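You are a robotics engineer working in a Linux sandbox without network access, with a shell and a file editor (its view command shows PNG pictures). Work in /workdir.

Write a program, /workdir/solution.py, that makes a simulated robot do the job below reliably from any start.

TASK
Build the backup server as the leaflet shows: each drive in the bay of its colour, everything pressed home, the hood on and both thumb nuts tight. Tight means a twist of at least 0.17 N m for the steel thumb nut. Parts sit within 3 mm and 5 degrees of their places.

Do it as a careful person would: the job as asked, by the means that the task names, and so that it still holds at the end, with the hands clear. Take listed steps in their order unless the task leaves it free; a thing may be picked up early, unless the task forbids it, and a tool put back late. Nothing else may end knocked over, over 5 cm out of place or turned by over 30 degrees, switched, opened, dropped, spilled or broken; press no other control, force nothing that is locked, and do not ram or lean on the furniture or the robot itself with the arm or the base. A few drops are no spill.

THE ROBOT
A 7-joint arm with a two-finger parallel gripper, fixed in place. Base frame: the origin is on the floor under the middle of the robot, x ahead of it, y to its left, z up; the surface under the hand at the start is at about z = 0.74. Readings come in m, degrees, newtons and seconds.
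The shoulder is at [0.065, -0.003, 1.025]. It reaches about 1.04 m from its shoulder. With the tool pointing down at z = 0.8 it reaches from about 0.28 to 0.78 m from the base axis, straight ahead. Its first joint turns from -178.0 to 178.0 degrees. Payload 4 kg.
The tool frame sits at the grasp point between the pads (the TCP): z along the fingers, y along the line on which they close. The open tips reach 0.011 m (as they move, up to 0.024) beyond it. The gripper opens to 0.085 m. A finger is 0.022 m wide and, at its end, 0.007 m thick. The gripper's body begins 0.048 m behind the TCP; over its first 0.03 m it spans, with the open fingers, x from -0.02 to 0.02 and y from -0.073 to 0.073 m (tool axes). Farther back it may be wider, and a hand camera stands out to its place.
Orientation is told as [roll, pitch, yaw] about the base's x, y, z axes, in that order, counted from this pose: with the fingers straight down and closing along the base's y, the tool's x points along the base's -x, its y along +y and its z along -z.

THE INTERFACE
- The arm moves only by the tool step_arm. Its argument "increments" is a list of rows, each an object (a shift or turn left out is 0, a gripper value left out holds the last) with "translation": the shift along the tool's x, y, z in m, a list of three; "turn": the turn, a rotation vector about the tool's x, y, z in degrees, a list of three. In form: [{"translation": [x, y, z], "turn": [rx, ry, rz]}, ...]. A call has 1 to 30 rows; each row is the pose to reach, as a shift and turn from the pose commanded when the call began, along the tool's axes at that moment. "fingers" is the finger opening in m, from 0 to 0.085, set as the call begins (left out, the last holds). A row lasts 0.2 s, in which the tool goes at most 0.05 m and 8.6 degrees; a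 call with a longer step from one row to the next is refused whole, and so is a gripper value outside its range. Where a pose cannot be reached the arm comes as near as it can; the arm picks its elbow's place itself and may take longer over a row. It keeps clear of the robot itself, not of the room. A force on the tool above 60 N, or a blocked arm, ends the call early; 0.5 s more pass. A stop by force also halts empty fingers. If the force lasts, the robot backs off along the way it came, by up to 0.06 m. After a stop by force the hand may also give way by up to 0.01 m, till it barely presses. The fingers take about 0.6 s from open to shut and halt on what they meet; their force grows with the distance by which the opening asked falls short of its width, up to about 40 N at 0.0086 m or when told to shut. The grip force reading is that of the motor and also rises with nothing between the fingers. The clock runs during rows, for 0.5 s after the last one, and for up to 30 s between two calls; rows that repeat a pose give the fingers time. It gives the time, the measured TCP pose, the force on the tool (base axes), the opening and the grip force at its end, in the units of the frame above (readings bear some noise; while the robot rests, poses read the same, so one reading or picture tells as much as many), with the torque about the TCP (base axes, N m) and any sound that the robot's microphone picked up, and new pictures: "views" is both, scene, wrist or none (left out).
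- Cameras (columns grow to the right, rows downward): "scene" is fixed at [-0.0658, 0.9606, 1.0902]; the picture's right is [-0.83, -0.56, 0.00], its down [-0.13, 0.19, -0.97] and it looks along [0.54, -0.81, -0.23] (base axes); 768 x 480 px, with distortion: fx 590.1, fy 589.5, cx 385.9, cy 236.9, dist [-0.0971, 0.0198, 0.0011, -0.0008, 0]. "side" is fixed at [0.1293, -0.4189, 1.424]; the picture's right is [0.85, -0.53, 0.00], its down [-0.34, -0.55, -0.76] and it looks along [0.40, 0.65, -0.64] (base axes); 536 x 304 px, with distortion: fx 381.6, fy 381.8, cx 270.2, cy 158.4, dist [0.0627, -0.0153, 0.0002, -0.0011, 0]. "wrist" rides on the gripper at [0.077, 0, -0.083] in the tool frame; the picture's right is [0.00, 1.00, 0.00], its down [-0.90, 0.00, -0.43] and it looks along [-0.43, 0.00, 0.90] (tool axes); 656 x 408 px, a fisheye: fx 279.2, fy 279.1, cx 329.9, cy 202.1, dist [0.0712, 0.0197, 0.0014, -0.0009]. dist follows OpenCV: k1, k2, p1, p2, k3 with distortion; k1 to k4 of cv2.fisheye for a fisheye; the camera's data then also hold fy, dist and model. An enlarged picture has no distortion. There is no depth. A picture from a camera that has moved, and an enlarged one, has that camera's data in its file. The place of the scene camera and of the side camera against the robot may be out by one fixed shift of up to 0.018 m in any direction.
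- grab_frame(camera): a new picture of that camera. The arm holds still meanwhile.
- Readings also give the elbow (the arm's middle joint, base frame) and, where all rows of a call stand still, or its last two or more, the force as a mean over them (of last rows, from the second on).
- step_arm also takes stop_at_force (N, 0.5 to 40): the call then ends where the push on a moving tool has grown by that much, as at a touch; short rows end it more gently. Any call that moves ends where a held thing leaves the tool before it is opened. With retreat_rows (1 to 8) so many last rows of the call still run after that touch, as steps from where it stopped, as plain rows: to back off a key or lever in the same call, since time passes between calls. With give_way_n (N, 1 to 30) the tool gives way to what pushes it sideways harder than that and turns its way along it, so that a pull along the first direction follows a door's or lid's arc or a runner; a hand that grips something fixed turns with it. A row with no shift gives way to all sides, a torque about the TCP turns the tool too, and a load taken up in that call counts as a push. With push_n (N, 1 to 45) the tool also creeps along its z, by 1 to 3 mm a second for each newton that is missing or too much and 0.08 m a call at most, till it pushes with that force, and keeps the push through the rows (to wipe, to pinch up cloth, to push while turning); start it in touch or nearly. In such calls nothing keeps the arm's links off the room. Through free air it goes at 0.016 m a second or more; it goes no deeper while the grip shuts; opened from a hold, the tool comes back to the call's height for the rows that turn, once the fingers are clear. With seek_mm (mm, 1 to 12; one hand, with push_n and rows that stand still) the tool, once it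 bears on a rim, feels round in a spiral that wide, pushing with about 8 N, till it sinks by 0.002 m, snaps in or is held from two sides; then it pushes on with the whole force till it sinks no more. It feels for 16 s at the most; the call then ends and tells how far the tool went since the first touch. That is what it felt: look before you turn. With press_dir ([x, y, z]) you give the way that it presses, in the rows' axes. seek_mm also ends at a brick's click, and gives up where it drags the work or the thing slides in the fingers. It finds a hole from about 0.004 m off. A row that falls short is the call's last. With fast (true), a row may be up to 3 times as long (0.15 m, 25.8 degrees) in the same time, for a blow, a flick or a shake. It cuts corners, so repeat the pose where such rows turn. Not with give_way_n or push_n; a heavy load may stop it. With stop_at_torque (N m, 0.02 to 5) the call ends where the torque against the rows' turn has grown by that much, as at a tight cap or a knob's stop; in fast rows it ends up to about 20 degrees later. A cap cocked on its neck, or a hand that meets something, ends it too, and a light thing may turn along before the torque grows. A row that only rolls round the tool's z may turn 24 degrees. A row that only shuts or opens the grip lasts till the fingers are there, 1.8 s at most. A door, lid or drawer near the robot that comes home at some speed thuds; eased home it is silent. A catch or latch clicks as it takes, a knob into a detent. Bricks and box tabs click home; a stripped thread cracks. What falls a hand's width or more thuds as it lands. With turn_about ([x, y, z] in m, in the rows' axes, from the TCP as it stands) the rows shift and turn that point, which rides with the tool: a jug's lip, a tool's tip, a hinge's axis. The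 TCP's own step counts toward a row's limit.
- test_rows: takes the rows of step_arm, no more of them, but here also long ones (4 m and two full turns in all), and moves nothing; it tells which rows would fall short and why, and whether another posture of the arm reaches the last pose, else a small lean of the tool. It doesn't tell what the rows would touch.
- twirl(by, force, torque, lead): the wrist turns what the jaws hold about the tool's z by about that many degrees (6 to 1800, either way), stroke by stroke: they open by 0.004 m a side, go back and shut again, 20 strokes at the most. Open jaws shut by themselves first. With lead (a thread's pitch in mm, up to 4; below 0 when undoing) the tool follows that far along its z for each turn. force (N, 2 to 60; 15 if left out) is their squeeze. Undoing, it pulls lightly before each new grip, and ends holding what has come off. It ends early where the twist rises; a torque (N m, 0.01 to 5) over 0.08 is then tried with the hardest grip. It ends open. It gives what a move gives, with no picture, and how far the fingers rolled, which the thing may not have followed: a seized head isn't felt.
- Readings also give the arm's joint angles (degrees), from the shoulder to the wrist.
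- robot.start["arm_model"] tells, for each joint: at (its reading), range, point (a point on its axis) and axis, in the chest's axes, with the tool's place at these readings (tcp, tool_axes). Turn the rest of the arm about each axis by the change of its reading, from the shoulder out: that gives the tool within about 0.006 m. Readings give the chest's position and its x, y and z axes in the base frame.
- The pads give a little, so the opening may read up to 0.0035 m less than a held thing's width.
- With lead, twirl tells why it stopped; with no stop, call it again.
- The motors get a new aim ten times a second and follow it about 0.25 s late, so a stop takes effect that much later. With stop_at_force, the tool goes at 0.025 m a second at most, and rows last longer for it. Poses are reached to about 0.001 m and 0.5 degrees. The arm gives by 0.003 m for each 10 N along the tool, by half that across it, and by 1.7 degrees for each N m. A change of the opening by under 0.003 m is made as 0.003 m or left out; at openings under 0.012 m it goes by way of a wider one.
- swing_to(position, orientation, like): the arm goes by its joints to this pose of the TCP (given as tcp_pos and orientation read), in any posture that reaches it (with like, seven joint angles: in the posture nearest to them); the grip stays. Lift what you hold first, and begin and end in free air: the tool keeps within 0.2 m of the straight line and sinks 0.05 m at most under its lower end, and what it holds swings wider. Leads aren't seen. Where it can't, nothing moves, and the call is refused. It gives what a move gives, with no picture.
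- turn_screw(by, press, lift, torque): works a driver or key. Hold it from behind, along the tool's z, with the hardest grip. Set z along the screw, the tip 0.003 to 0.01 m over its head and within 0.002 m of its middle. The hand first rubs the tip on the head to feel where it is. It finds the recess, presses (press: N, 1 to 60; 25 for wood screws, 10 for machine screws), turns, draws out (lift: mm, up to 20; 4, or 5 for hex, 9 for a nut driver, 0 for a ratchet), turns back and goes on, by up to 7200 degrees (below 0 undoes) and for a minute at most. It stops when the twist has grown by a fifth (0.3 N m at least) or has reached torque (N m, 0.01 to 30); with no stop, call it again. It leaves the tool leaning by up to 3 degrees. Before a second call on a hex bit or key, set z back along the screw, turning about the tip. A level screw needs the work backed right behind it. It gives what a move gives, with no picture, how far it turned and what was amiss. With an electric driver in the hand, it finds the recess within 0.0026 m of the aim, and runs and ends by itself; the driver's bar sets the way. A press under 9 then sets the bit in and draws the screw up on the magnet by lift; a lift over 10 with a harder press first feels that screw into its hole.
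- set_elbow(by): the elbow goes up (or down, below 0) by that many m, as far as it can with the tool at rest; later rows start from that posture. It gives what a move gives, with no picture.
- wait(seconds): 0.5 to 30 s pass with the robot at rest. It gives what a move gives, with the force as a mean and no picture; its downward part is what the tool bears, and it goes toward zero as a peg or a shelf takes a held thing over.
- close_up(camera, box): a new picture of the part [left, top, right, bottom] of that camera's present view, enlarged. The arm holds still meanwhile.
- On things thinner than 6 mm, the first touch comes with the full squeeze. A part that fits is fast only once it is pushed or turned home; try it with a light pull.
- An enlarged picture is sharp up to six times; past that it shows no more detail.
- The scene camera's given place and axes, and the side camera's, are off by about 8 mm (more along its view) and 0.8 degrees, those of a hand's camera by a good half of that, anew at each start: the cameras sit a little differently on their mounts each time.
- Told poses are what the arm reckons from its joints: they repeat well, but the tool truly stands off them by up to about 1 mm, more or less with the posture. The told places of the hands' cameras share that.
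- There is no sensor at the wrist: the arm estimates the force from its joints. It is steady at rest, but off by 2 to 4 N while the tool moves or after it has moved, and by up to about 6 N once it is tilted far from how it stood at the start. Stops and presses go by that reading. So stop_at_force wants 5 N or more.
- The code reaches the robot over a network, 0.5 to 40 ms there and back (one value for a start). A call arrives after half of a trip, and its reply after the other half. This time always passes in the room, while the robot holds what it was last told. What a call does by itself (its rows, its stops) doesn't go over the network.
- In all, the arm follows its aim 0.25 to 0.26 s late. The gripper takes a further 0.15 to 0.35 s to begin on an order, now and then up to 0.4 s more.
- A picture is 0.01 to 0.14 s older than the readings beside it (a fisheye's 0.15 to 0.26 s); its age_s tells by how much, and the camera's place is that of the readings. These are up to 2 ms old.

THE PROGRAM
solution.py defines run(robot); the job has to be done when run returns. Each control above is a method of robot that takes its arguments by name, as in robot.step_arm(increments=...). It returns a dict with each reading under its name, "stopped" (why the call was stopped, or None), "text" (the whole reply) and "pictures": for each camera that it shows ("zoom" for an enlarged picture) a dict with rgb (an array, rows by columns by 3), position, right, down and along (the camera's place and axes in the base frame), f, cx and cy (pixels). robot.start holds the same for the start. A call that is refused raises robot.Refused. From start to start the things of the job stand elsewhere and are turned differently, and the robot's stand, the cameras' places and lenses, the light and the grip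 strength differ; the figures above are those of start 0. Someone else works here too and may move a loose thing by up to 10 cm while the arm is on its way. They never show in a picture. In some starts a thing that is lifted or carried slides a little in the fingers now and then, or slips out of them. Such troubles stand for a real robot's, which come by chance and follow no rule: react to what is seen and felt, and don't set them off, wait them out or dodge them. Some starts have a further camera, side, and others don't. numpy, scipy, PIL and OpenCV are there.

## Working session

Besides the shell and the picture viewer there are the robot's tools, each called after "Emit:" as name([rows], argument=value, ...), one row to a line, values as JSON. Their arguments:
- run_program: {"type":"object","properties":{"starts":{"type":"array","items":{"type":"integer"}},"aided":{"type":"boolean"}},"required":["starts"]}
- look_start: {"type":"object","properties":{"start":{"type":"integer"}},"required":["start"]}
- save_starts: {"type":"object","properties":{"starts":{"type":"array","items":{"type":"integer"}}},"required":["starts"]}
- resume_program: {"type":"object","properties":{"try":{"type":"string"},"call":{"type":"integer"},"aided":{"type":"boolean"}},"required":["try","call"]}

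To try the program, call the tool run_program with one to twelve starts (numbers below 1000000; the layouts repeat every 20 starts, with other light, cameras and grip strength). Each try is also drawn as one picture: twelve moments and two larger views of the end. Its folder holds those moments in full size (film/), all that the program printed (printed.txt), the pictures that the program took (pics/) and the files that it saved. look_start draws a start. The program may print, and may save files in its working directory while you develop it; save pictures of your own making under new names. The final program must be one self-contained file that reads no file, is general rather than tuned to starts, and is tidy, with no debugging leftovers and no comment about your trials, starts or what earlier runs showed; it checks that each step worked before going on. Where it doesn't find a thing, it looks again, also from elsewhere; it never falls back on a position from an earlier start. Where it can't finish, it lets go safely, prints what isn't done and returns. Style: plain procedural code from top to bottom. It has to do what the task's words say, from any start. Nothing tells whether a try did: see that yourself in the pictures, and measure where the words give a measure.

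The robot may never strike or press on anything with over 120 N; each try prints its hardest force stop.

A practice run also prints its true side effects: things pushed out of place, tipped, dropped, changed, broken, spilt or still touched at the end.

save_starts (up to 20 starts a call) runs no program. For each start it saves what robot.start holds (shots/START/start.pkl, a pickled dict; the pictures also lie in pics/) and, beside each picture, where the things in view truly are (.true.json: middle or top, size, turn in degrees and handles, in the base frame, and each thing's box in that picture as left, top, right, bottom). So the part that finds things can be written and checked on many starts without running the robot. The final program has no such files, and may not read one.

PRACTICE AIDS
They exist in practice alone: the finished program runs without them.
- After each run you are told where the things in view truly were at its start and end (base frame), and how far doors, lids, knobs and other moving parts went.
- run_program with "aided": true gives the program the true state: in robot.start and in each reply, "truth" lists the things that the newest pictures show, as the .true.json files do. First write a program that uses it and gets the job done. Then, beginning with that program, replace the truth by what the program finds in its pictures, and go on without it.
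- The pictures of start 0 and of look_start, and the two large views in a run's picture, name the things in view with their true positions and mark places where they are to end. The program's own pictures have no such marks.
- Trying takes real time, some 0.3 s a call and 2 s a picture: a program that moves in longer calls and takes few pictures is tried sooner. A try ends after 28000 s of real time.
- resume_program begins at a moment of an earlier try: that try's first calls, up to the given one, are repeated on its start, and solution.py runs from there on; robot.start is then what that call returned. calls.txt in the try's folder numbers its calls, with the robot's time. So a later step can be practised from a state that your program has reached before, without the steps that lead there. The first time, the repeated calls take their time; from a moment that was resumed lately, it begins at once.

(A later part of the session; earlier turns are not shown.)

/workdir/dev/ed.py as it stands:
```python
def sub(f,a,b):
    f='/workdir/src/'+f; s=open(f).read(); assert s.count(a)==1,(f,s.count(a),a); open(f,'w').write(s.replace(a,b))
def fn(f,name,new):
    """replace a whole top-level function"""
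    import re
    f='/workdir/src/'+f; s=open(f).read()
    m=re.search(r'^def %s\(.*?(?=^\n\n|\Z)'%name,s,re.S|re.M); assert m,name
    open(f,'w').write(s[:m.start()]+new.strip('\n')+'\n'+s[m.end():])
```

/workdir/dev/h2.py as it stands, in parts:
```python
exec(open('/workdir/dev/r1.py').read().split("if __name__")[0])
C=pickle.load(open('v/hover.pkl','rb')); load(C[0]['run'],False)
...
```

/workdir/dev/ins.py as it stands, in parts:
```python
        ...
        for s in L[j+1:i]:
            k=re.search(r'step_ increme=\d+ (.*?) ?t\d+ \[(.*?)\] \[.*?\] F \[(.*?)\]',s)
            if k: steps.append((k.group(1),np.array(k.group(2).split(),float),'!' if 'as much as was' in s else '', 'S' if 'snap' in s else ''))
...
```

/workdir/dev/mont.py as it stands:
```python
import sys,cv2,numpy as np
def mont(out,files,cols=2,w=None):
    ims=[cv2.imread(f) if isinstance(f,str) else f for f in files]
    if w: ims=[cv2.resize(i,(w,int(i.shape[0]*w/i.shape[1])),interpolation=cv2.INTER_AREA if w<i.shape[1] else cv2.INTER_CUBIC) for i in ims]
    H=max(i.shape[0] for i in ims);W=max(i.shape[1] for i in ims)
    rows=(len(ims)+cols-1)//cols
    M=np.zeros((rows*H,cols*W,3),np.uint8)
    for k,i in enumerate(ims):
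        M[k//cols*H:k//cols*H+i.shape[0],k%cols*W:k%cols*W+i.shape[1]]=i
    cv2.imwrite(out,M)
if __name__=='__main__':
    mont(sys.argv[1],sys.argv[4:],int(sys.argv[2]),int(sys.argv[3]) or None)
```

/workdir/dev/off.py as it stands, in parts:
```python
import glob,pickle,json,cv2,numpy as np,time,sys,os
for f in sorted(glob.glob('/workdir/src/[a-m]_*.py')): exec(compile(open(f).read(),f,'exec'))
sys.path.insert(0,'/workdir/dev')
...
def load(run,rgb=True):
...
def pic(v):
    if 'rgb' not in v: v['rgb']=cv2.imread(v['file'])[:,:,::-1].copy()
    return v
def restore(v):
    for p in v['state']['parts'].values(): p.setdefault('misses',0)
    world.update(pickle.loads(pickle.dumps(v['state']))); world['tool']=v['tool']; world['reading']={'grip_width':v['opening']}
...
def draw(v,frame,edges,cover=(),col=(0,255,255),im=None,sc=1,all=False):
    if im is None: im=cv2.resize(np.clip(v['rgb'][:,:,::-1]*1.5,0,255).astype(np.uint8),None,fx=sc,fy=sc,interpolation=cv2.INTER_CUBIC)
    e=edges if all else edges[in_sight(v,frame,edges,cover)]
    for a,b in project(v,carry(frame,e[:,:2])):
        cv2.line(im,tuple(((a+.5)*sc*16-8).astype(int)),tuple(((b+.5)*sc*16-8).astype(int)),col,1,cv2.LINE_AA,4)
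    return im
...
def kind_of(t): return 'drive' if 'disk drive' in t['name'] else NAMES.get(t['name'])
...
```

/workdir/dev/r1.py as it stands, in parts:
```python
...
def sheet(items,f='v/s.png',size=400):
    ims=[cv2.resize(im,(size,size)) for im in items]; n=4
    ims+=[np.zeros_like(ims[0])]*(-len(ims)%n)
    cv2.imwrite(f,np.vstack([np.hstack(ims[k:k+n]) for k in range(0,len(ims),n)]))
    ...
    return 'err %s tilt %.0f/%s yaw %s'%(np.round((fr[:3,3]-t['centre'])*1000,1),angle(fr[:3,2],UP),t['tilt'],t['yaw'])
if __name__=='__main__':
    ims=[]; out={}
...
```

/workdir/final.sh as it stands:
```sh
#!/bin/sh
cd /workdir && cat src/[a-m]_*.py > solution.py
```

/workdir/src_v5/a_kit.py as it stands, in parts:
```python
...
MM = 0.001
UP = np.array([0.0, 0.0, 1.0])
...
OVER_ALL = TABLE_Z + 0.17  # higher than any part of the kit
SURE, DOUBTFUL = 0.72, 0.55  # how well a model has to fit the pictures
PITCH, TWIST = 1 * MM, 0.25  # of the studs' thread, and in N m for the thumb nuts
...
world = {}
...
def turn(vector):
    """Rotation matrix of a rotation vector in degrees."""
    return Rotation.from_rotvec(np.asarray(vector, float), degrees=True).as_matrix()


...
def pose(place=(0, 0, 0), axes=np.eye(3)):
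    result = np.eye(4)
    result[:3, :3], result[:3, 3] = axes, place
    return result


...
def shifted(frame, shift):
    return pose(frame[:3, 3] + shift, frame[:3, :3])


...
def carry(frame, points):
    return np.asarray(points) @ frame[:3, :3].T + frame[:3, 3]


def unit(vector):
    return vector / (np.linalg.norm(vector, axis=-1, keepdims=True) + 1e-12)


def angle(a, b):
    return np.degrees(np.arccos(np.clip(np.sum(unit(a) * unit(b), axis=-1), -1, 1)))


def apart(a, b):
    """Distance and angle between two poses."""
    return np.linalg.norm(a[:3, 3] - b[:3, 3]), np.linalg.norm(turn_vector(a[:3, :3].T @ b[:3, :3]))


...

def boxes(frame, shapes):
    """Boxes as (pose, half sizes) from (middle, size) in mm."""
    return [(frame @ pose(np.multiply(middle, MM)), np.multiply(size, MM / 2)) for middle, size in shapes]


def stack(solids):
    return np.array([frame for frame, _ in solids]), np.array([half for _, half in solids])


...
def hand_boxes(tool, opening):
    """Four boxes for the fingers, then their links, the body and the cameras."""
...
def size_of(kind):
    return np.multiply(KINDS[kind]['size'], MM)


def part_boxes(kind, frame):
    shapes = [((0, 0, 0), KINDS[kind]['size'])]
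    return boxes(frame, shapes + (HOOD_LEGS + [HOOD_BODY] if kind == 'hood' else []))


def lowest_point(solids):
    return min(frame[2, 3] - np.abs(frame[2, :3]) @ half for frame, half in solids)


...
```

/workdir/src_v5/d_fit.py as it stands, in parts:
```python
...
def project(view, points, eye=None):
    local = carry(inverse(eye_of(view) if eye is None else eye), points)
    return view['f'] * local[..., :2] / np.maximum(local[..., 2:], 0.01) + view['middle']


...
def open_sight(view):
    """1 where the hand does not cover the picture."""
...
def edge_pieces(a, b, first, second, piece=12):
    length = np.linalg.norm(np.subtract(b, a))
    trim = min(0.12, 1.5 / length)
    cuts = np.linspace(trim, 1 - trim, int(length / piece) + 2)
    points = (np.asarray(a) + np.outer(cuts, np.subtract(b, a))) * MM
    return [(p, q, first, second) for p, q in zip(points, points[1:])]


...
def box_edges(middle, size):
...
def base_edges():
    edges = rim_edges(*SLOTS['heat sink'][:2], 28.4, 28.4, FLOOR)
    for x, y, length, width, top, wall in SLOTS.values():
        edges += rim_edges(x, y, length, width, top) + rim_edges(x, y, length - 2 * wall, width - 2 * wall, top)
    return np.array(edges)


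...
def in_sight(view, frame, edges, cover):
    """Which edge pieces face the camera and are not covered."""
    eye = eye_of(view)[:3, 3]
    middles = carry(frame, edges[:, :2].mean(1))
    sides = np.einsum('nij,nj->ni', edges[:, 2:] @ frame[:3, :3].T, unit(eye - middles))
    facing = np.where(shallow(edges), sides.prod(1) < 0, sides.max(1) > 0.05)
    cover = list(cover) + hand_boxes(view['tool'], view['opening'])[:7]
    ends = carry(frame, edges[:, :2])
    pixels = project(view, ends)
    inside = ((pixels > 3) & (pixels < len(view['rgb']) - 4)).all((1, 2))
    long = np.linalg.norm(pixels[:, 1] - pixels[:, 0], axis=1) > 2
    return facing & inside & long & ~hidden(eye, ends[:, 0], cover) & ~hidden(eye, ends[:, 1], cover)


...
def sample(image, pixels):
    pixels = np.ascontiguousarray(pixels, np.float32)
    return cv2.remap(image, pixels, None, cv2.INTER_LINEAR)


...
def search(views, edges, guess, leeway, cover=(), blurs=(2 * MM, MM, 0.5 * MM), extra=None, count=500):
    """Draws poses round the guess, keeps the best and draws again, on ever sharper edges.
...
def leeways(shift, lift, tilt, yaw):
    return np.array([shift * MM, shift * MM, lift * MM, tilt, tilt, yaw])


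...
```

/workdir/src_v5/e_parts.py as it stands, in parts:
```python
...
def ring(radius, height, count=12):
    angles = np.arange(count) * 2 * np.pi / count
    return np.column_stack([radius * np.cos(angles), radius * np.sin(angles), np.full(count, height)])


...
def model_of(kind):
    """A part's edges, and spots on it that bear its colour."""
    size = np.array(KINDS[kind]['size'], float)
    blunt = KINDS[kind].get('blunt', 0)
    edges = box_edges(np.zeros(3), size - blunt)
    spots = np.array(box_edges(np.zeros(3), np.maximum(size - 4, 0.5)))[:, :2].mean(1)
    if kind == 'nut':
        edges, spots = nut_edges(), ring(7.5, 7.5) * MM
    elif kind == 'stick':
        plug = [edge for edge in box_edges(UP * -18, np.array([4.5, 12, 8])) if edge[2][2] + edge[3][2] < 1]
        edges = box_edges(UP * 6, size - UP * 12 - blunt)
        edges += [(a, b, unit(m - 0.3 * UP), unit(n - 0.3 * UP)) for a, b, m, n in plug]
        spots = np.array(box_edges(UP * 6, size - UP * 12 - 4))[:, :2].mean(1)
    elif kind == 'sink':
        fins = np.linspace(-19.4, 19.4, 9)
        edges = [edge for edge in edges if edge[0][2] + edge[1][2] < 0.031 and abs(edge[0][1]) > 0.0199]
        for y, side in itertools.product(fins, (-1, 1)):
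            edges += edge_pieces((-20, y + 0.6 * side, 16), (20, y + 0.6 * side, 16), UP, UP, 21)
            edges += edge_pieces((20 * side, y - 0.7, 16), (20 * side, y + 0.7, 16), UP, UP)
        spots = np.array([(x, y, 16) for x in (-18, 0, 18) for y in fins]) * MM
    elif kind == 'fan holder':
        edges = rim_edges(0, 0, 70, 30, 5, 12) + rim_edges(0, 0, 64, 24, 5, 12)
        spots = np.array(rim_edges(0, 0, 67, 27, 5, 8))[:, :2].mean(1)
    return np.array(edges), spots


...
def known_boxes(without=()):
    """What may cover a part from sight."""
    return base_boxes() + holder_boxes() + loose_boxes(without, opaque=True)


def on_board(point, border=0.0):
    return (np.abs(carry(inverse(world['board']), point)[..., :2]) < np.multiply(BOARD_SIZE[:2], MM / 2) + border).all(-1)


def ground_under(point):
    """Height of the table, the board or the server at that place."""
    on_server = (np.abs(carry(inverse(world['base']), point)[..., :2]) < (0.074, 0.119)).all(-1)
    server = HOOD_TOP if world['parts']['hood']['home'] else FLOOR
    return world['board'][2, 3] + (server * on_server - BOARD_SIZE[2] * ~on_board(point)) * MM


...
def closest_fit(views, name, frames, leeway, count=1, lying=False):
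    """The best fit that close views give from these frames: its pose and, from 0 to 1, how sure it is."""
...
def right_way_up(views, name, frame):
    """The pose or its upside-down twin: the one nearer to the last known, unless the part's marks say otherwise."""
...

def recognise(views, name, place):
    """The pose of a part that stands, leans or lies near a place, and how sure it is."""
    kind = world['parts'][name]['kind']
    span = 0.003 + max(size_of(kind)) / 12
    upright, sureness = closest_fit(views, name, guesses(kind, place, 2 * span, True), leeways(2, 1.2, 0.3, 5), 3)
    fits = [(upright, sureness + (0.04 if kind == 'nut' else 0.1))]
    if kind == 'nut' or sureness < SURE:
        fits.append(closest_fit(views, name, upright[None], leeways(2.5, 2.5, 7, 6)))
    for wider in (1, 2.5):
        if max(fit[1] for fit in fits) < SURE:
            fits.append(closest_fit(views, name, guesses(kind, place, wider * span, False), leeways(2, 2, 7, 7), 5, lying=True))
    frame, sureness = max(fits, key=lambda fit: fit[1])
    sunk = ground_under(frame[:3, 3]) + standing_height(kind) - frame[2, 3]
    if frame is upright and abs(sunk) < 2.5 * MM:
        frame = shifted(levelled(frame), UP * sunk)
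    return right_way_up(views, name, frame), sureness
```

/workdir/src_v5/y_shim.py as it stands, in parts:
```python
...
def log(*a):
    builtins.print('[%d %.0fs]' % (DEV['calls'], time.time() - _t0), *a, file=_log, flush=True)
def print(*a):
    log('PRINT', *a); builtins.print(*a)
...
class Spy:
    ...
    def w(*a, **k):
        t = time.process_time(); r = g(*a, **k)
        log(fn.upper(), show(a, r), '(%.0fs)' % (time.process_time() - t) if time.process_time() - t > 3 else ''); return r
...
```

Emit:
resume_program(try="032_start21", call=88, aided=true)

```text
start 21: the program ran to its end; ended at 521 s after 123 calls; force stops 0; side effects: none; picture: runs/038_start21/film.png
truly, at the start (base frame, m): cooling fan middle [0.564, -0.086, 0.778], turned -34.0 degrees; dust filter middle [0.5, -0.135, 0.785], turned -90.0 degrees; clear server hood middle [0.63, 0.413, 0.825], turned -90.0 degrees; memory module middle [0.485, 0.35, 0.763], turned -90.0 degrees; memory module middle [0.435, 0.35, 0.763], turned -90.0 degrees; heat sink middle [0.506, 0.464, 0.764], turned -64.0 degrees; boot stick middle [0.5, -0.205, 0.77], turned -90.0 degrees; red disk drive middle [0.645, -0.097, 0.798], turned -90.0 degrees; orange disk drive middle [0.645, -0.238, 0.798], turned -90.0 degrees; yellow disk drive middle [0.645, -0.191, 0.798], turned -90.0 degrees; green disk drive middle [0.645, -0.05, 0.798], turned -90.0 degrees; blue disk drive middle [0.645, -0.144, 0.798], turned -90.0 degrees; steel thumb nut middle [0.384, 0.11, 0.749], turned -41.0 degrees; steel thumb nut middle [0.442, 0.035, 0.755], turned 100.0 degrees; server base middle [0.61, 0.13, 0.823], turned -90.0 degrees; blue work board middle [0.56, 0.13, 0.753], turned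 -90.0 degrees
truly, at the end (base frame, m): cooling fan middle [0.564, -0.086, 0.778], turned -34.0 degrees; dust filter middle [0.5, -0.135, 0.785], turned -90.0 degrees; clear server hood middle [0.63, 0.413, 0.825], turned -90.0 degrees; memory module middle [0.485, 0.35, 0.763], turned -90.0 degrees; memory module middle [0.446, 0.172, 0.75], turned -179.0 degrees; heat sink middle [0.506, 0.464, 0.764], turned -64.0 degrees; boot stick middle [0.5, -0.205, 0.77], turned -90.0 degrees; red disk drive middle [0.645, -0.097, 0.798], turned -90.0 degrees; orange disk drive middle [0.645, -0.238, 0.798], turned -90.0 degrees; yellow disk drive middle [0.645, -0.191, 0.798], turned -90.0 degrees; green disk drive middle [0.645, -0.05, 0.798], turned -90.0 degrees; blue disk drive middle [0.645, -0.144, 0.798], turned -90.0 degrees; steel thumb nut middle [0.384, 0.109, 0.749], turned -40.0 degrees; steel thumb nut middle [0.442, 0.035, 0.755], turned 100.0 degrees; blue work board middle [0.56, 0.13, 0.753], turned -90.0 degrees; server base middle [0.61, 0.13, 0.823], turned -90.0 degrees
```

```bash
cd /workdir && grep "TRY\|RESULT\|NOOPT\|LOST\|push_n\|fingers=0.0 \|stop_at=9\|stop_at=20\|RECOG" runs/038_start21/log.txt | sed 's/ J \[[^]]*\]//; s/step_ increme=//; s/ [0-9]*s\]/]/' | cut -c1-150
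```

```text
[94] RECOGNISE far memory 0.88 [450.7 171.6 749. ] y89.0 t[90.7  2.7] ERR [ 0.7  0.6 -1. ] dyaw -3.0 tilt 91/90 (3s)
[94] TRY 68 45 touch cost 7.40500000001755 low 749.2422088238374 area 6
[98]    3 stop_at=9.0 t250 [449.9 181.8 768.6] [0.2, -44.9, -88.4] F [0.7, 0.5, -0.1] w82.6  
[100]    8 push_n=4.0 t253 [450.  181.7 766.5] [0.0, -44.9, -88.2] F [0.0, 0.3, 5.2] w73.6  
[101]    2 fingers=0.0 t255 [450.2 183.3 767.9] [0.0, -45.0, -88.2] F [-0.1, 1.0, 7.3] w67.8  
[102]    4 stop_at=20.0 t257 [449.9 181.8 795.2] [0.0, -44.9, -88.2] F [0.7, -0.6, -1.7] w57.0 stopped in row 4: the held thing left the tool; the com
[104] RESULT 68 45 touch False [0.451, 0.171, 0.75] 90
[110] RECOGNISE far memory 0.91 [449.7 171.2 753. ] y87.9 t[88.5  1.9] ERR [-1.3  0.2  3. ] dyaw -4.1 tilt 88/90 (3s)
[110] TRY 68 30 touch cost 5.36333333335579 low 749.2422088238375 area 9
[114]    3 stop_at=9.0 t289 [450.2 158.6 769.8] [0.2, -30.3, 91.3] F [-0.2, -1.9, 3.3] w81.9  
[116]    8 push_n=4.0 t292 [449.6 159.3 768.2] [0.2, -30.3, 91.3] F [-0.4, -3.6, 2.8] w73.3  
[117]    2 fingers=0.0 t294 [449.6 159.1 768.4] [0.1, -30.3, 91.3] F [-0.3, -3.8, 2.5] w67.8  
[118]    4 stop_at=20.0 t296 [449.4 158.9 798.4] [0.2, -30.3, 91.3] F [1.0, -2.8, -0.6] w67.8  
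[120] RESULT 68 30 touch True [0.449, 0.171, 0.78] 90
[128] RECOGNISE far memory 0.87 [448.7 171.7 749.3] y88.7 t[97.2  1.2] ERR [-0.3 -0.3 -0.7] dyaw -2.3 tilt 97/90 
[128] TRY 68 0 touch cost 1.7345483193822566 low 749.2422088238374 area 66
[132]    3 stop_at=9.0 t336 [448.1 171.5 765.9] [-0.1, 0.0, -89.3] F [0.4, -0.4, 0.7] w82.6  
[134]    8 push_n=4.0 t339 [448.4 171.6 763.3] [0.0, 0.0, -89.3] F [0.3, -1.3, 3.5] w73.3  
[135]    2 fingers=0.0 t341 [448.6 172.2 765.2] [0.0, 0.0, -89.4] F [-0.2, -2.9, 7.4] w67.8  
[136]    4 stop_at=20.0 t343 [448.4 171.2 792. ] [0.0, 0.0, -89.3] F [-0.4, -1.1, -0.9] w67.8  
[138] RESULT 68 0 touch True [0.449, 0.171, 0.777] 90
[145] RECOGNISE far memory 0.82 [447.8 173.5 752.1] y85.2 t[96.8  0.7] ERR [-1.2  0.5  2.1] dyaw -5.8 tilt 97/90 (3s)
[145] TRY 30 0 touch cost 0.9745483194617681 low 749.2422088238374 area 66
[149]    3 stop_at=9.0 t372 [447.8 173.6 772.8] [-0.3, 0.0, -179.2] F [1.0, -2.3, 0.3] w44.8  
[151]    8 push_n=4.0 t376 [447.9 173.5 771.2] [-0.2, 0.0, -179.2] F [0.2, -2.6, 5.0] w34.9  
[152]    2 fingers=0.0 t377 [448.5 172.3 771.6] [0.0, 0.0, -179.3] F [0.7, -4.7, 7.3] w30.1  
[153]    4 stop_at=20.0 t379 [447.7 173.6 799. ] [-0.2, 0.0, -179.2] F [0.2, -3.2, -1.2] w30.1  
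[155] RESULT 30 0 touch True [0.448, 0.173, 0.777] 90
[162] RECOGNISE far memory 0.96 [448.3 172.9 751.9] y86.9 t[89.8  1.5] ERR [-0.7  0.9  1.9] dyaw -4.1 tilt 90/90 
[162] TRY 68 45 plain cost 7.405000000001271 low 749.2422088238374 area 6
[166]    3 stop_at=9.0 t411 [448.1 182.8 769.1] [-0.3, -44.8, -89.0] F [-0.3, -2.0, 1.6] w81.9  
[167]    2 fingers=0.0 t413 [448.2 182.9 769.4] [-0.3, -44.7, -89.0] F [-0.4, -1.8, 1.5] w67.8  
[168]    4 stop_at=20.0 t415 [448.2 183.1 799.4] [-0.2, -44.7, -89.0] F [-0.7, -1.6, -3.5] w67.8  
[170] RESULT 68 45 plain True [0.448, 0.172, 0.78] 90
[177] RECOGNISE far memory 0.91 [447.  172.8 752. ] y87.2 t[91.2  0.4] ERR [-1.   0.8  2. ] dyaw -3.8 tilt 91/90 
[177] TRY 68 45 touch cost 7.40500000002098 low 749.2422088238374 area 6
[181]    3 stop_at=9.0 t451 [446.9 182.5 768.6] [-0.1, -45.0, -89.5] F [1.6, 0.8, 2.0] w82.6  
[183]    8 push_n=4.0 t454 [446.9 182.6 766.4] [0.0, -45.1, -89.5] F [1.3, -0.8, 4.9] w73.3  
[184]    2 fingers=0.0 t456 [446.9 183.9 767.9] [-0.1, -44.9, -89.4] F [0.5, 0.2, 6.9] w67.8  
[185]    4 stop_at=20.0 t458 [446.7 182.7 796.6] [0.0, -44.9, -89.4] F [2.1, -0.3, -0.9] w67.8  
[187] RESULT 68 45 touch True [0.447, 0.171, 0.778] 90
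[194] RECOGNISE far memory 0.90 [447.  173.4 749.6] y90.3 t[89.7  0.9] ERR [-0.   0.4 -0.4] dyaw -0.7 tilt 90/90 (4s)
[194] NOOPT 68 52
[198] RECOGNISE far memory 0.85 [445.9 173.5 752.3] y88.8 t[92.2  1.1] ERR [-1.1  0.5  2.3] dyaw -2.2 tilt 92/90 
[198] TRY 68 38 touch cost 5.9799999999625975 low 749.2422088238375 area 8
[202]    3 stop_at=9.0 t507 [446.  160.1 769. ] [-0.2, -38.0, 90.7] F [0.1, -4.7, 0.6] w82.6  
[204]    8 push_n=4.0 t510 [446.3 159.8 766.7] [0.0, -38.1, 90.5] F [0.0, -4.9, 3.9] w73.6  
[205]    2 fingers=0.0 t512 [446.6 159.1 768.2] [-0.1, -37.9, 90.7] F [0.8, -4.5, 8.2] w67.8  
[206]    4 stop_at=20.0 t514 [445.8 159.8 796.1] [-0.5, -37.9, 90.9] F [-0.1, -3.0, 0.4] w67.8  
[208] RESULT 68 38 touch True [0.446, 0.173, 0.778] 90
```

```bash
cd /workdir && ./final.sh && cat > dev/q0.py <<'E'
# collect recognitions with truth
exec(open('/workdir/dev/off.py').read())
import re
out=[]
for f in sorted(glob.glob('runs/0[23]*/log.txt')):
    run=os.path.dirname(f)
    if not os.path.exists(run+'/views.pkl') or run<'runs/022': continue
    V=load(run,False); idx={v['call']:k for k,v in enumerate(V)}
    for l in open(f):
        m=re.search(r'\[(\d+) .*RECOGNISE (.*?) (-?\d\.\d\d) ',l)
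        if not m or int(m.group(1)) not in idx: continue
        k=idx[int(m.group(1))]; v=V[k]; name=m.group(2)
        if k==0 or v.get('truth') is None or 'state' not in v or V[k-1]['tag'][:3]!=v['tag'][:3]: continue
        kind=v['state']['parts'][name]['kind']; place=np.array(v['args'][0])
        ts=[t for w in (V[k-1],v) for t in w['truth'] if kind_of(t)==kind and (kind!='drive' or name.split()[0] in t['name'])]
        others=[p['pose'][:3,3] for n,p in v['state']['parts'].items() if n!=name and p['kind']==kind and p['pose'] is not None and kind!='drive']
        ts=[t for t in ts if all(np.linalg.norm(o-t['centre'])>0.008 for o in others)]
        off=UP*(0.0705 if kind=='hood' else 0)
        t=min(ts,key=lambda t:np.linalg.norm((place-t['centre'])[:2]),default=None)
        d=np.linalg.norm((place-t['centre'])[:2]) if t else 9
        out.append(dict(run=run,call=v['call'],name=name,kind=kind,views=[V[k-1],v],place=place,truth=t,dist=d,old=float(m.group(3)),handled=v['state']['parts'][name]['handled']))
pickle.dump(out,open('v/recs.pkl','wb')); print(len(out))
import collections
print(collections.Counter((c['kind'],'far' if c['dist']>0.06 else 'plain' if not c['handled'] else 'odd') for c in out))
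E
python dev/q0.py; ls -la v/recs.pkl
```

```text
1070
Counter({('drive', 'plain'): 165, ('nut', 'far'): 124, ('memory', 'far'): 82, ('memory', 'odd'): 77, ('sink', 'odd'): 71, ('memory', 'plain'): 66, ('drive', 'odd'): 60, ('nut', 'plain'): 59, ('nut', 'odd'): 50, ('sink', 'plain'): 42, ('stick', 'plain'): 34, ('fan', 'plain'): 33, ('filter', 'plain'): 33, ('drive', 'far'): 31, ('hood', 'plain'): 28, ('stick', 'odd'): 23, ('sink', 'far'): 20, ('hood', 'odd'): 19, ('filter', 'odd'): 17, ('fan', 'odd'): 16, ('filter', 'far'): 11, ('hood', 'far'): 6, ('stick', 'far'): 2, ('fan', 'far'): 1})
-rw-r--r-- 1 agent agent 21898718 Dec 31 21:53 v/recs.pkl
```

```bash
cd /workdir && cat > dev/q1.py <<'E'
# usage: q1.py tag srcdir kinds [classes]
import sys,os
os.environ['OMP_NUM_THREADS']=os.environ['OPENBLAS_NUM_THREADS']='1'
tag,src,kinds=sys.argv[1:4]; classes=sys.argv[4].split(',') if len(sys.argv)>4 else ['odd','far','plain']
exec(open('/workdir/dev/off.py').read().replace('/workdir/src/','/workdir/'+src+'/'))
cv2.setNumThreads(1)
import collections,multiprocessing as mp
C=pickle.load(open('v/recs.pkl','rb')); load(C[0]['run'],False)
seen=collections.Counter(); T=[]
for c in C:
    cl='far' if c['dist']>0.06 else 'plain' if not c['handled'] else 'odd'; c['cl']=cl
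    key=(c['run'],c['name'],cl) if cl!='plain' else c['kind']
    seen[key]+=1
    if (kinds=='all' or c['kind'] in kinds.split(',')) and cl in classes and (seen[key]<={'odd':7,'far':4}[cl] if cl!='plain' else seen[key]%(4 if c['kind']!='drive' else 16)==0 or c['kind']=='sink'): T.append(c)
def work(k):
    c=T[k]; views=[pic(dict(v)) for v in c['views']]; restore(views[1]); t=time.process_time()
    fr,s=recognise(views,c['name'],c['place']); return (c['run'],c['call']),(fr,s,time.process_time()-t)
with mp.Pool(2) as p: R=dict(p.map(work,range(len(T)),1))
f='v/q_%s.pkl'%tag; old=pickle.load(open(f,'rb')) if os.path.exists(f) else {}; old.update(R); pickle.dump(old,open(f,'wb')); print(len(R))
E
cat > dev/q2.py <<'E'
# usage: q2.py tagA [tagB] [-v kinds]
import sys,pickle,numpy as np,collections
args=sys.argv[1:]; show=[]
if '-v' in args: show=args[args.index('-v')+1].split(','); args=args[:args.index('-v')]
C={(c['run'],c['call']):c for c in pickle.load(open('v/recs.pkl','rb'))}
Rs=[pickle.load(open('v/q_%s.pkl'%a,'rb')) for a in args]
def grade(c,r):
    fr,s,_=r; t=c['truth']; e=dt=999
    if t:
        p=fr[:3,3]-fr[:3,2]*(0.0705 if c['kind']=='hood' else 0); e=np.linalg.norm(p-t['centre'])*1e3
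        tl=np.degrees(np.arccos(np.clip(fr[2,2],-1,1))); dt=abs(tl-t['tilt'])
        if c['kind'] in('fan','filter'): dt=min(dt,abs(180-tl-t['tilt']))
        if c['kind']=='fan': dt=min(dt,abs(dt-90))
    g='good' if e<=2.5 and dt<=6 else 'near' if e<=7 and dt<20 else 'wrong'
    if s<.55: return ('miss' if c['dist']<.045 else 'none'),e,dt
    return (g.upper() if s>.72 else g),e,dt
keys=[k for k in Rs[-1] if all(k in R for R in Rs)]
order=['GOOD','good','NEAR','near','miss','none','wrong','WRONG']
print(' '*22,' '.join('%5s'%o for o in order))
for kind in ('memory','stick','sink','fan','filter','drive','hood','nut'):
    for a,R in zip(args,Rs):
        ks=[k for k in keys if C[k]['kind']==kind]
        if ks:
            n=collections.Counter(grade(C[k],R[k])[0] for k in ks); print('%-8s %-8s %4.1fs'%(kind,a,np.mean([R[k][2] for k in ks])),' '.join('%5d'%n[o] for o in order))
for k in keys:
    c=C[k]; gs=[grade(c,R[k]) for R in Rs]
    if c['kind'] in show and (gs[-1][0] not in('GOOD','good','none')):
        print('%s:%d:%s'%(k[0][5:],k[1],c['name']),'d%.0f'%(c['dist']*1e3),c['truth'] and 'z%.0f t%d'%(c['truth']['centre'][2]*1e3-748,c['truth']['tilt']),' | '.join('%s %.2f e%.0f t%.0f'%(g[0],R[k][1],g[1],g[2]) for g,R in zip(gs,Rs)))
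E
(time python dev/q1.py old src_v5 memory,stick,sink,fan,filter,drive) > v/q_old.txt 2>&1; cat v/q_old.txt; python dev/q2.py old
```

```text
379

real	6m30.715s
user	12m34.044s
sys	0m17.274s
                        GOOD  good  NEAR  near  miss  none wrong WRONG
memory   old       2.3s    55     0     8     0     0    25    14    12
stick    old       1.4s    29     0     0     0     0     2     0     2
sink     old       1.8s    62     0     4     3     2     4    12     9
fan      old       1.5s    24     0     1     0     0     0     0     0
filter   old       1.4s    25     0     0     0     0     1     1     2
drive    old       2.5s    51     0     7     1     5     8     7     3
```

```bash
cd /workdir && python dev/q2.py old -v memory,stick,fan,filter,drive | tail -n +8 | cut -c1-120
```

```text
022_start47:62:far memory d12 z40 t90 NEAR 0.84 e3 t16
022_start47:574:green drive d68 z82 t113 wrong 0.56 e57 t97
022_start47:602:green drive d63 z82 t113 wrong 0.72 e27 t99
022_start47:720:orange drive d54 z94 t88 WRONG 0.82 e20 t88
022_start47:728:orange drive d14 z94 t88 WRONG 0.79 e25 t88
022_start48:188:near memory d8 z57 t0 NEAR 0.78 e4 t8
022_start48:229:near memory d2 z49 t12 WRONG 1.03 e11 t12
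022_start48:244:near memory d1 z49 t12 WRONG 1.01 e11 t12
022_start48:274:near memory d1 z49 t10 WRONG 1.03 e11 t10
022_start48:289:near memory d1 z49 t11 WRONG 1.03 e13 t11
022_start53:103:near memory d38 z27 t74 wrong 0.64 e59 t68
022_start53:107:near memory d53 z27 t74 wrong 0.71 e70 t42
022_start53:120:near memory d54 z27 t74 wrong 0.68 e51 t74
022_start53:124:near memory d48 z27 t74 wrong 0.55 e53 t71
022_start53:156:near memory d54 z27 t74 WRONG 0.79 e111 t12
022_start53:160:near memory d48 z27 t74 WRONG 0.74 e51 t74
022_start53:1048:red drive d47 z92 t38 NEAR 0.74 e3 t1
025_start81:228:blue drive d32 z58 t50 NEAR 0.80 e4 t3
032_start0:194:boot stick d0 z9 t90 WRONG 0.77 e10 t89
032_start0:238:boot stick d9 z9 t90 WRONG 0.74 e10 t90
032_start15:328:fan d33 z71 t3 NEAR 0.83 e3 t2
032_start15:493:green drive d4 z140 t0 miss 0.51 e65 t1
032_start15:521:green drive d4 z140 t0 wrong 0.63 e28 t2
032_start15:525:green drive d0 z140 t0 wrong 0.56 e60 t0
032_start15:529:green drive d7 z140 t0 miss 0.44 e95 t88
032_start15:561:green drive d4 z140 t0 wrong 0.66 e30 t0
032_start15:567:green drive d0 z140 t0 miss 0.51 e3 t70
032_start19:58:far memory d70 z15 t180 WRONG 0.88 e129 t179
032_start19:70:far memory d124 z15 t180 wrong 0.67 e148 t166
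032_start19:74:far memory d146 z15 t180 wrong 0.58 e126 t179
032_start19:79:far memory d123 z15 t180 wrong 0.61 e147 t106
032_start19:101:far memory d1 z15 t180 WRONG 1.03 e1 t180
032_start19:405:blue drive d7 z97 t7 NEAR 0.74 e5 t5
032_start19:428:blue drive d3 z83 t65 WRONG 0.72 e10 t65
032_start19:522:yellow drive d122 z-741 t90 wrong 0.57 e841 t89
032_start21:58:far memory d43 z40 t90 NEAR 0.80 e6 t17
032_start21:88:far memory d0 z2 t90 NEAR 0.92 e3 t5
032_start21:268:near memory d6 z14 t24 NEAR 0.80 e2 t11
032_start21:288:near memory d3 z14 t24 WRONG 0.83 e3 t24
032_start21:390:near memory d0 z6 t72 WRONG 0.81 e14 t72
032_start21:398:near memory d14 z6 t72 WRONG 0.75 e16 t71
032_start21:804:filter d73 z15 t90 WRONG 0.79 e120 t10
032_start21:812:filter d112 z15 t90 wrong 0.60 e158 t1
032_start21:816:filter d153 z15 t90 WRONG 0.79 e189 t3
032_start21:1055:green drive d6 z95 t6 NEAR 0.77 e5 t4
032_start21:1242:red drive d5 z58 t16 NEAR 0.84 e3 t2
032_start4:565:orange drive d7 z97 t8 NEAR 0.76 e6 t3
032_start4:620:red drive d6 z108 t6 miss 0.48 e29 t6
032_start4:644:red drive d76 z108 t6 wrong 0.62 e30 t6
032_start4:648:red drive d10 z108 t6 miss 0.52 e29 t6
032_start4:652:red drive d6 z108 t6 near 0.68 e4 t0
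032_start6:58:far memory d5 z29 t0 WRONG 0.85 e58 t0
032_start6:66:far memory d55 z29 t0 wrong 0.70 e60 t5
032_start6:70:far memory d57 z29 t0 wrong 0.68 e50 t0
032_start6:74:far memory d48 z29 t0 wrong 0.66 e67 t19
032_start6:104:far memory d55 z29 t0 wrong 0.70 e68 t23
032_start6:108:far memory d66 z29 t0 wrong 0.59 e63 t52
032_start6:112:far memory d59 z29 t0 wrong 0.67 e62 t17
032_start6:154:far memory d55 z29 t0 wrong 0.70 e66 t23
032_start6:661:red drive d7 z97 t8 NEAR 0.80 e5 t2
038_start21:110:far memory d1 z2 t90 NEAR 0.91 e3 t2
038_start21:128:far memory d1 z2 t90 NEAR 0.87 e1 t7
038_start21:145:far memory d1 z2 t90 NEAR 0.82 e2 t7
```

```bash
cd /workdir && cat > dev/q3.py <<'E'
# draw stored results: q3.py tag run:call ...
import sys
exec(open('/workdir/dev/r1.py').read().split("if __name__")[0])
R=pickle.load(open('v/q_%s.pkl'%sys.argv[1],'rb')); C={(c['run'],c['call']):c for c in pickle.load(open('v/recs.pkl','rb'))}
load('runs/032_start6',False); ims=[]
for a in sys.argv[2:]:
    k=('runs/'+a.split(':')[0],int(a.split(':')[1])); c=C[k]; views=[pic(dict(v)) for v in c['views']]; restore(views[1])
    for v in views:
        im=draw(v,R[k][0],model_of(c['kind'])[0],known_boxes([c['name']]))
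        if c['truth']: cv2.circle(im,tuple(project(v,np.array(c['truth']['centre'])).astype(int).tolist()),6,(0,0,255),2)
        cv2.putText(im,a,(5,25),0,0.9,(255,255,255),2); ims.append(im)
sheet(ims,size=380)
E
python dev/q3.py old 022_start47:720 022_start48:229 022_start53:156 032_start0:194 032_start15:521 032_start19:58 032_start21:804 032_start6:58
```

```text
(no output)
```

View /workdir/v/s.png

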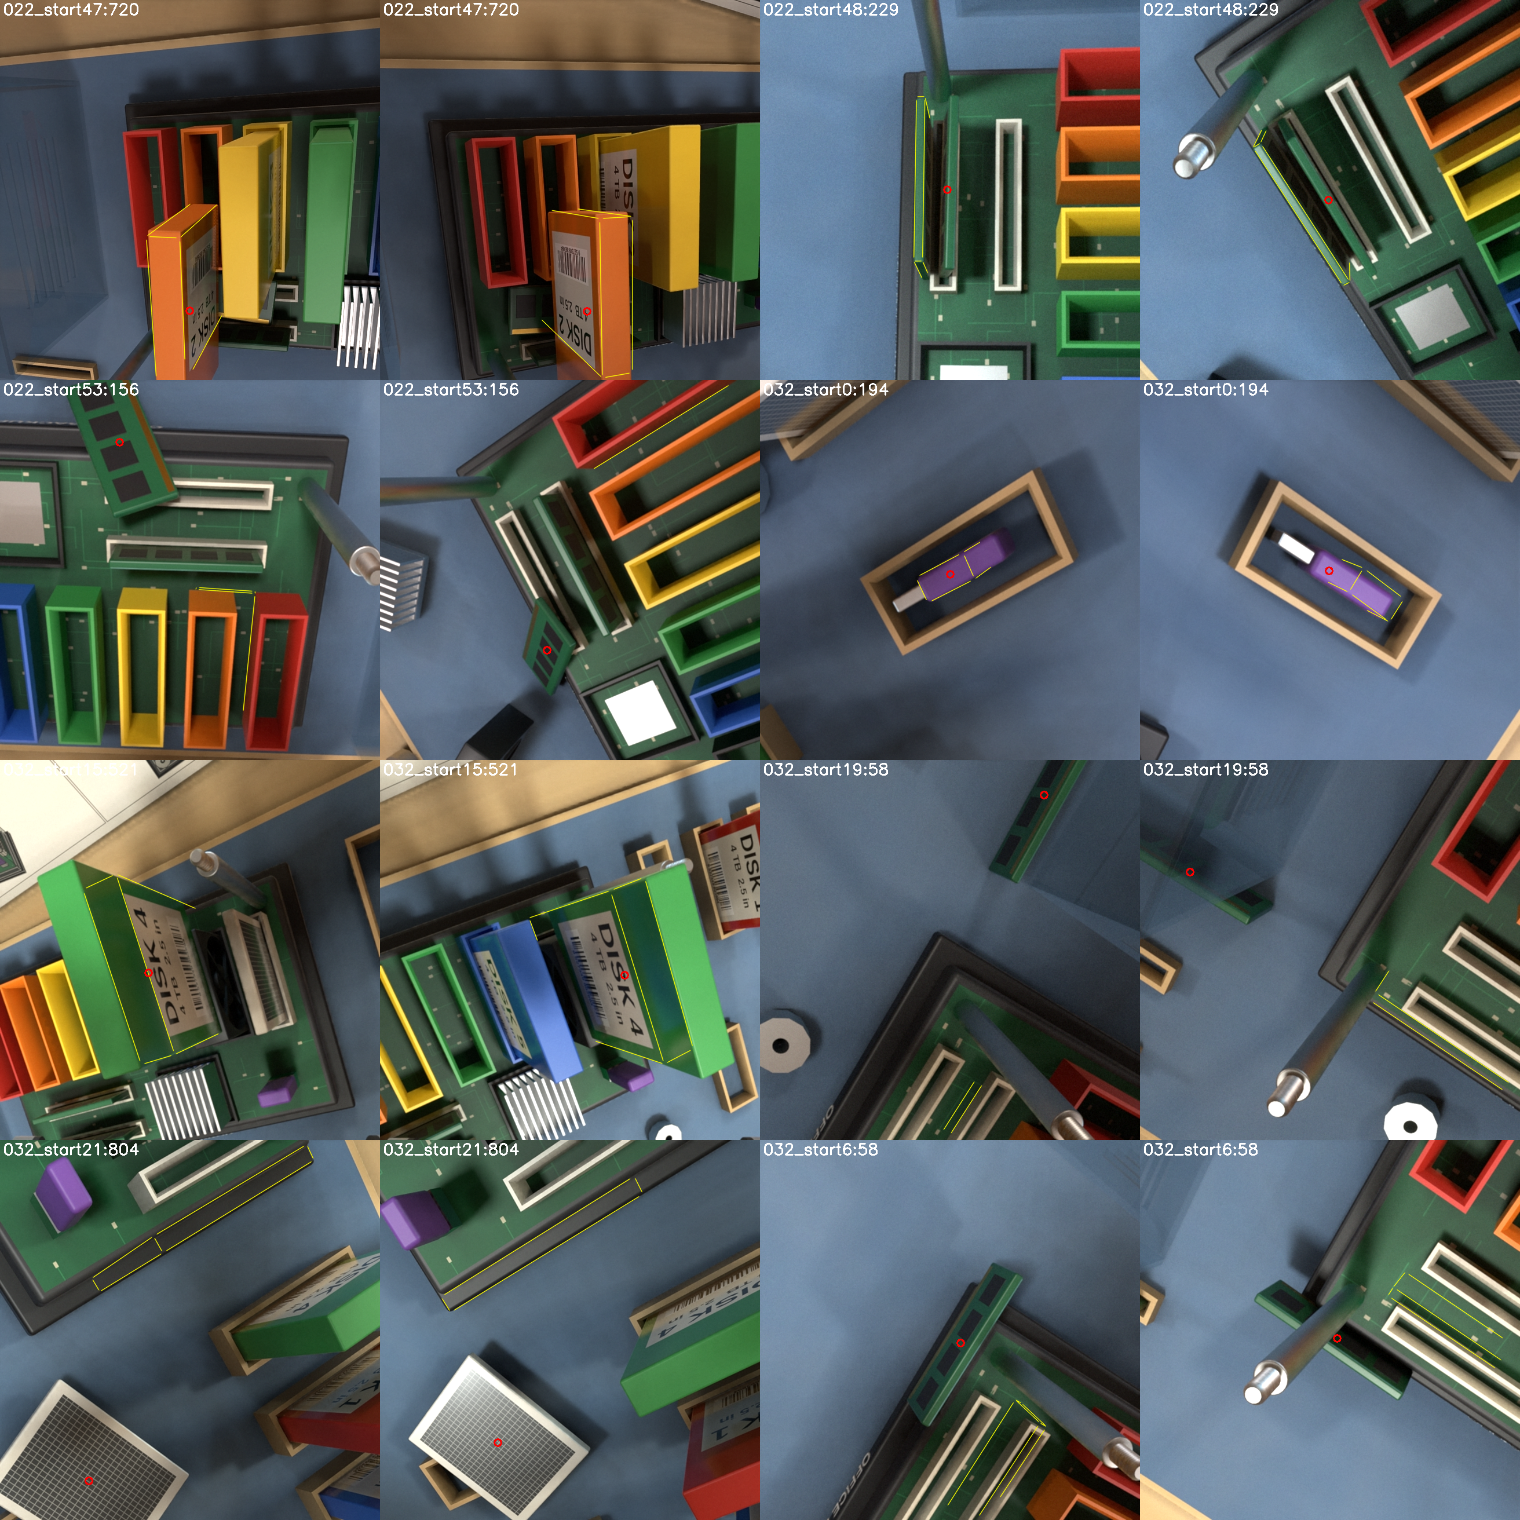

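```bash
cd /workdir && cat > /tmp/e.py <<'E'
exec(open('/workdir/dev/ed.py').read())
sub('e_parts.py','''        edges = [edge for edge in edges if edge[0][2] + edge[1][2] < 0.031 and abs(edge[0][1]) > 0.0199]
        for y, side in itertools.product(fins, (-1, 1)):
            edges += edge_pieces((-20, y + 0.6 * side, 16), (20, y + 0.6 * side, 16), UP, UP, 21)
            edges += edge_pieces((20 * side, y - 0.7, 16), (20 * side, y + 0.7, 16), UP, UP)
''','''        edges = [edge for edge in edges if abs(edge[0][1]) > 0.0199 or edge[0][2] < -0.0159]
        for y, side in itertools.product(fins, (-1, 1)):
            x, end = 20 * side, unit(np.array([side, 0, -0.6]))
            edges += edge_pieces((x, y - 0.7, 16), (x, y + 0.7, 16), UP, end)
            if y * side < 19:
                edges += edge_pieces((-20, y + 0.6 * side, 16), (20, y + 0.6 * side, 16), UP, UP, 21)
                edges += edge_pieces((x, y + 0.9 * side, -11), (x, y + 3.9 * side, -11), end, end)
            for flank in (y - 0.6, y + 0.6):
                edges += edge_pieces((x, flank, -11), (x, flank, 16), end, end, 28) * (abs(flank) < 19.9).item()
''')
sub('d_fit.py','''    cover = list(cover) + hand_boxes(view['tool'], view['opening'])[:7]
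    ends = carry(frame, edges[:, :2])
    pixels = project(view, ends)
    inside = ((pixels > 3) & (pixels < len(view['rgb']) - 4)).all((1, 2))
''','''    cover = list(cover) + hand_boxes(view['tool'], view['opening'])[:7]
    ends = carry(frame, edges[:, :2])
    pixels = project(view, ends)
    inside = ((pixels > 3) & (pixels < len(view['rgb']) - 4)).all((1, 2)) & (sample(open_sight(view), pixels).max(1) > 0.5)
''')
sub('e_parts.py','''def on_board(point''','''def unexplained(view, cover):
    """A copy of the view with the edges of known things blanked out, so that no part is imagined in them."""
    sight = open_sight(view).copy()
    models = [(world['base'], base_edges())] + [(frame, np.array(box_edges(np.zeros(3), 2 * half / MM))) for frame, half in cover]
    for frame, edges in models:
        shown = carry(frame, edges[in_sight(view, frame, edges, cover), :2])
        cv2.polylines(sight, np.int32(project(view, shown).round()), False, 0, int(view['f'] * MASK))
    return {key: view[key] for key in ('told', 'f', 'middle', 'rgb', 'tool', 'opening')} | {'sight': sight}


def skyline(points, solids):
    """How high these boxes or the ground stand at many places."""
    cell, corner = 2 * MM, np.array([0.0, -0.7])
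    grid = np.stack(np.meshgrid(np.arange(600), np.arange(800), [0]), -1)[:, :, 0] * cell + np.append(corner, 0)
    tops = ground_under(grid).astype(np.float32)
    corners = [carry(frame, np.array(list(itertools.product((-1, 1), repeat=3))) * half) for frame, half in solids]
    for box in sorted(corners, key=lambda box: box[:, 2].max()):
        cv2.fillConvexPoly(tops, cv2.convexHull(np.int32((box[:, :2] - corner) / cell + 0.5)), box[:, 2].max())
    return cv2.remap(tops, np.float32((points[..., :2] - corner) / cell), None, cv2.INTER_NEAREST)


def on_board(point''')
fn('e_parts.py','guesses','''
def guesses(kind, place, span, upright, support=()):
    """Poses to try near a place: standing on the ground, or else lying and leaning in any way, some of them on the support."""
    chance = np.random.default_rng(1)
    count = 6000 if upright else 60000
    frames = np.tile(np.eye(4), (count, 1, 1))
    axes = turn(np.outer(chance.uniform(0, 360, count), UP))
    lift = np.zeros(count)
    if not upright:
        faces = turn([(0, 0, 0), (90, 0, 0), (-90, 0, 0), (0, 90, 0), (0, -90, 0), (180, 0, 0)])
        leaning = chance.random(count) < 0.6
        leans = chance.normal(size=(count, 3)) * np.outer(leaning, [1, 1, 0]) * (45 if kind == 'nut' else 25)
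        axes = turn(leans) @ axes @ faces[chance.integers(0, 6, count)]
        lift = leaning * chance.exponential(0.0015 if kind == 'nut' else 0.01, count)
    frames[:, :3, :3] = axes
    frames[:, :3, 3] = place + chance.normal(size=(count, 3)) * span
    rests = np.max([np.abs(axes[:, 2]) @ half - axes[:, 2] @ box[:3, 3] for box, half in part_boxes(kind, np.eye(4))], axis=0)
    if kind == 'nut':
        rests = np.max(-axes[:, 2] @ np.concatenate([ring(12, 7.5), ring(12, -3.5), ring(6.7, -7.5)]).T, axis=1) * MM
    frames[:, 2, 3] = ground_under(frames[:, :3, 3]) + rests + lift + chance.normal(size=count) * MM
    if support and kind != 'hood':
        body = np.array(list(itertools.product(*(np.linspace(-side, side, int(side / 0.008) + 2) for side in size_of(kind) / 2))))
        for some in np.array_split(frames[:count // 2], 6):
            points = body @ some[:, :3, :3].transpose(0, 2, 1) + some[:, None, :3, 3]
            sunk = (skyline(points, support) - points[..., 2]).max(1)
            some[:, 2, 3] += sunk * (sunk > 0)
    return frames
''')
fn('e_parts.py','recognise','''
def recognise(views, name, place):
    """The pose of a part that stands, leans or lies near a place, and how sure it is."""
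    part, cover = world['parts'][name], known_boxes([name])
    kind = part['kind']
    span = 0.003 + max(size_of(kind)) / 12
    if part['handled']:
        views = [unexplained(view, cover) for view in views]
    upright, sureness = closest_fit(views, name, guesses(kind, place, 2 * span, True), leeways(2, 1.2, 0.3, 5), 3)
    fits = [(upright, sureness + (0.04 if kind == 'nut' or part['handled'] else 0.1))]
    if kind == 'nut' or part['handled'] or sureness < SURE:
        fits.append(closest_fit(views, name, upright[None], leeways(2.5, 2.5, 7, 6)))
    for wider in (1, 2.5):
        if max(fit[1] for fit in fits) < (CERTAIN if part['handled'] and kind not in ('hood', 'nut') else SURE):
            frames = guesses(kind, place, wider * span, False, cover)
            fits.append(closest_fit(views, name, frames, leeways(2, 2, 7, 7), 5, lying=True))
    frame, sureness = max(fits, key=lambda fit: fit[1])
    if frame is not upright and kind != 'nut' and apart(laid_flat(frame), frame)[1] < 20:
        tilts = np.abs(laid_flat(frame)[2, :3]) < 0.5
        leeway = np.concatenate([np.full(3, 1.5 * MM), np.where(tilts, 0.2, 2)])
        flat, score = closest_fit(views, name, laid_flat(frame)[None], leeway, lying=True)
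        frame, sureness = (flat, max(score, sureness)) if score + 0.05 > sureness else (frame, sureness)
    sunk = ground_under(frame[:3, 3]) - lowest_point(part_boxes(kind, laid_flat(frame)))
    if apart(laid_flat(frame), frame)[1] < 2 and abs(sunk) < 3 * MM and (kind != 'nut' or frame is upright):
        frame = shifted(laid_flat(frame), UP * sunk)
    return right_way_up(views, name, frame), sureness
''')
sub('a_kit.py','''def boxes(frame, shapes):''','''def laid_flat(frame):
    """The pose turned so that its uppermost face is level."""
    face = np.abs(frame[2, :3]).argmax()
    upper = frame[:3, face] * np.sign(frame[2, face])
    return pose(frame[:3, 3], turn(unit(np.cross(upper, UP)) * angle(upper, UP)) @ frame[:3, :3])


def boxes(frame, shapes):''')
sub('a_kit.py','''SURE, DOUBTFUL = 0.72, 0.55  #''','''MASK = 0.007
CERTAIN, SURE, DOUBTFUL = 0.97, 0.72, 0.55  #''')
E
python /tmp/e.py && (time python dev/q1.py a src sink,stick,fan,filter) 2>&1 | tail -8; python dev/q2.py old a -v sink,stick,fan,filter | cut -c1-150
```

```text
183

real	6m31.630s
user	12m25.369s
sys	0m25.108s
                        GOOD  good  NEAR  near  miss  none wrong WRONG
stick    old       1.4s    29     0     0     0     0     2     0     2
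stick    a         3.7s    31     0     0     0     0     2     0     0
sink     old       1.8s    62     0     4     3     2     4    12     9
sink     a         4.6s    69     4     0     2     1     6    12     2
fan      old       1.5s    24     0     1     0     0     0     0     0
fan      a         3.7s    24     0     1     0     0     0     0     0
filter   old       1.4s    25     0     0     0     0     1     1     2
filter   a         3.7s    26     0     0     0     0     1     2     0
032_start21:503:heat sink d2 z54 t0 wrong 0.59 e30 t82 | wrong 0.66 e3 t167
032_start21:507:heat sink d29 z54 t0 near 0.65 e5 t1 | wrong 0.62 e37 t100
032_start21:511:heat sink d3 z54 t0 wrong 0.59 e13 t0 | near 0.62 e3 t13
032_start21:555:heat sink d2 z54 t0 near 0.63 e6 t0 | wrong 0.67 e4 t172
032_start21:559:heat sink d6 z54 t0 wrong 0.67 e8 t0 | near 0.71 e3 t16
032_start21:563:heat sink d6 z54 t0 wrong 0.65 e14 t1 | wrong 0.57 e15 t1
032_start21:611:heat sink d2 z54 t0 wrong 0.64 e8 t0 | miss 0.54 e12 t175
032_start21:812:filter d112 z15 t90 wrong 0.60 e158 t1 | wrong 0.56 e153 t89
032_start21:816:filter d153 z15 t90 WRONG 0.79 e189 t3 | wrong 0.72 e162 t1
032_start3:230:heat sink d5 z20 t90 WRONG 0.73 e7 t90 | WRONG 0.74 e5 t74
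032_start3:266:heat sink d3 z20 t90 WRONG 0.76 e8 t90 | wrong 0.66 e7 t90
032_start4:194:heat sink d114 z20 t90 wrong 0.64 e102 t9 | wrong 0.67 e131 t17
032_start4:198:heat sink d93 z20 t90 wrong 0.65 e95 t9 | wrong 0.55 e88 t6
032_start4:226:heat sink d4 z20 t90 wrong 0.60 e2 t80 | wrong 0.59 e7 t90
032_start4:256:heat sink d4 z50 t90 WRONG 0.79 e8 t90 | wrong 0.72 e8 t90
032_start4:270:heat sink d7 z50 t90 WRONG 0.80 e6 t90 | wrong 0.66 e13 t65
032_start4:296:heat sink d5 z50 t90 WRONG 0.73 e5 t89 | wrong 0.65 e6 t90
032_start4:322:heat sink d5 z50 t90 WRONG 0.80 e5 t89 | WRONG 0.77 e1 t77
032_start4:348:heat sink d5 z50 t90 WRONG 0.76 e5 t89 | wrong 0.71 e6 t74
032_start4:374:fan d58 z8 t99 GOOD 0.90 e0 t5 | NEAR 0.91 e0 t6
```

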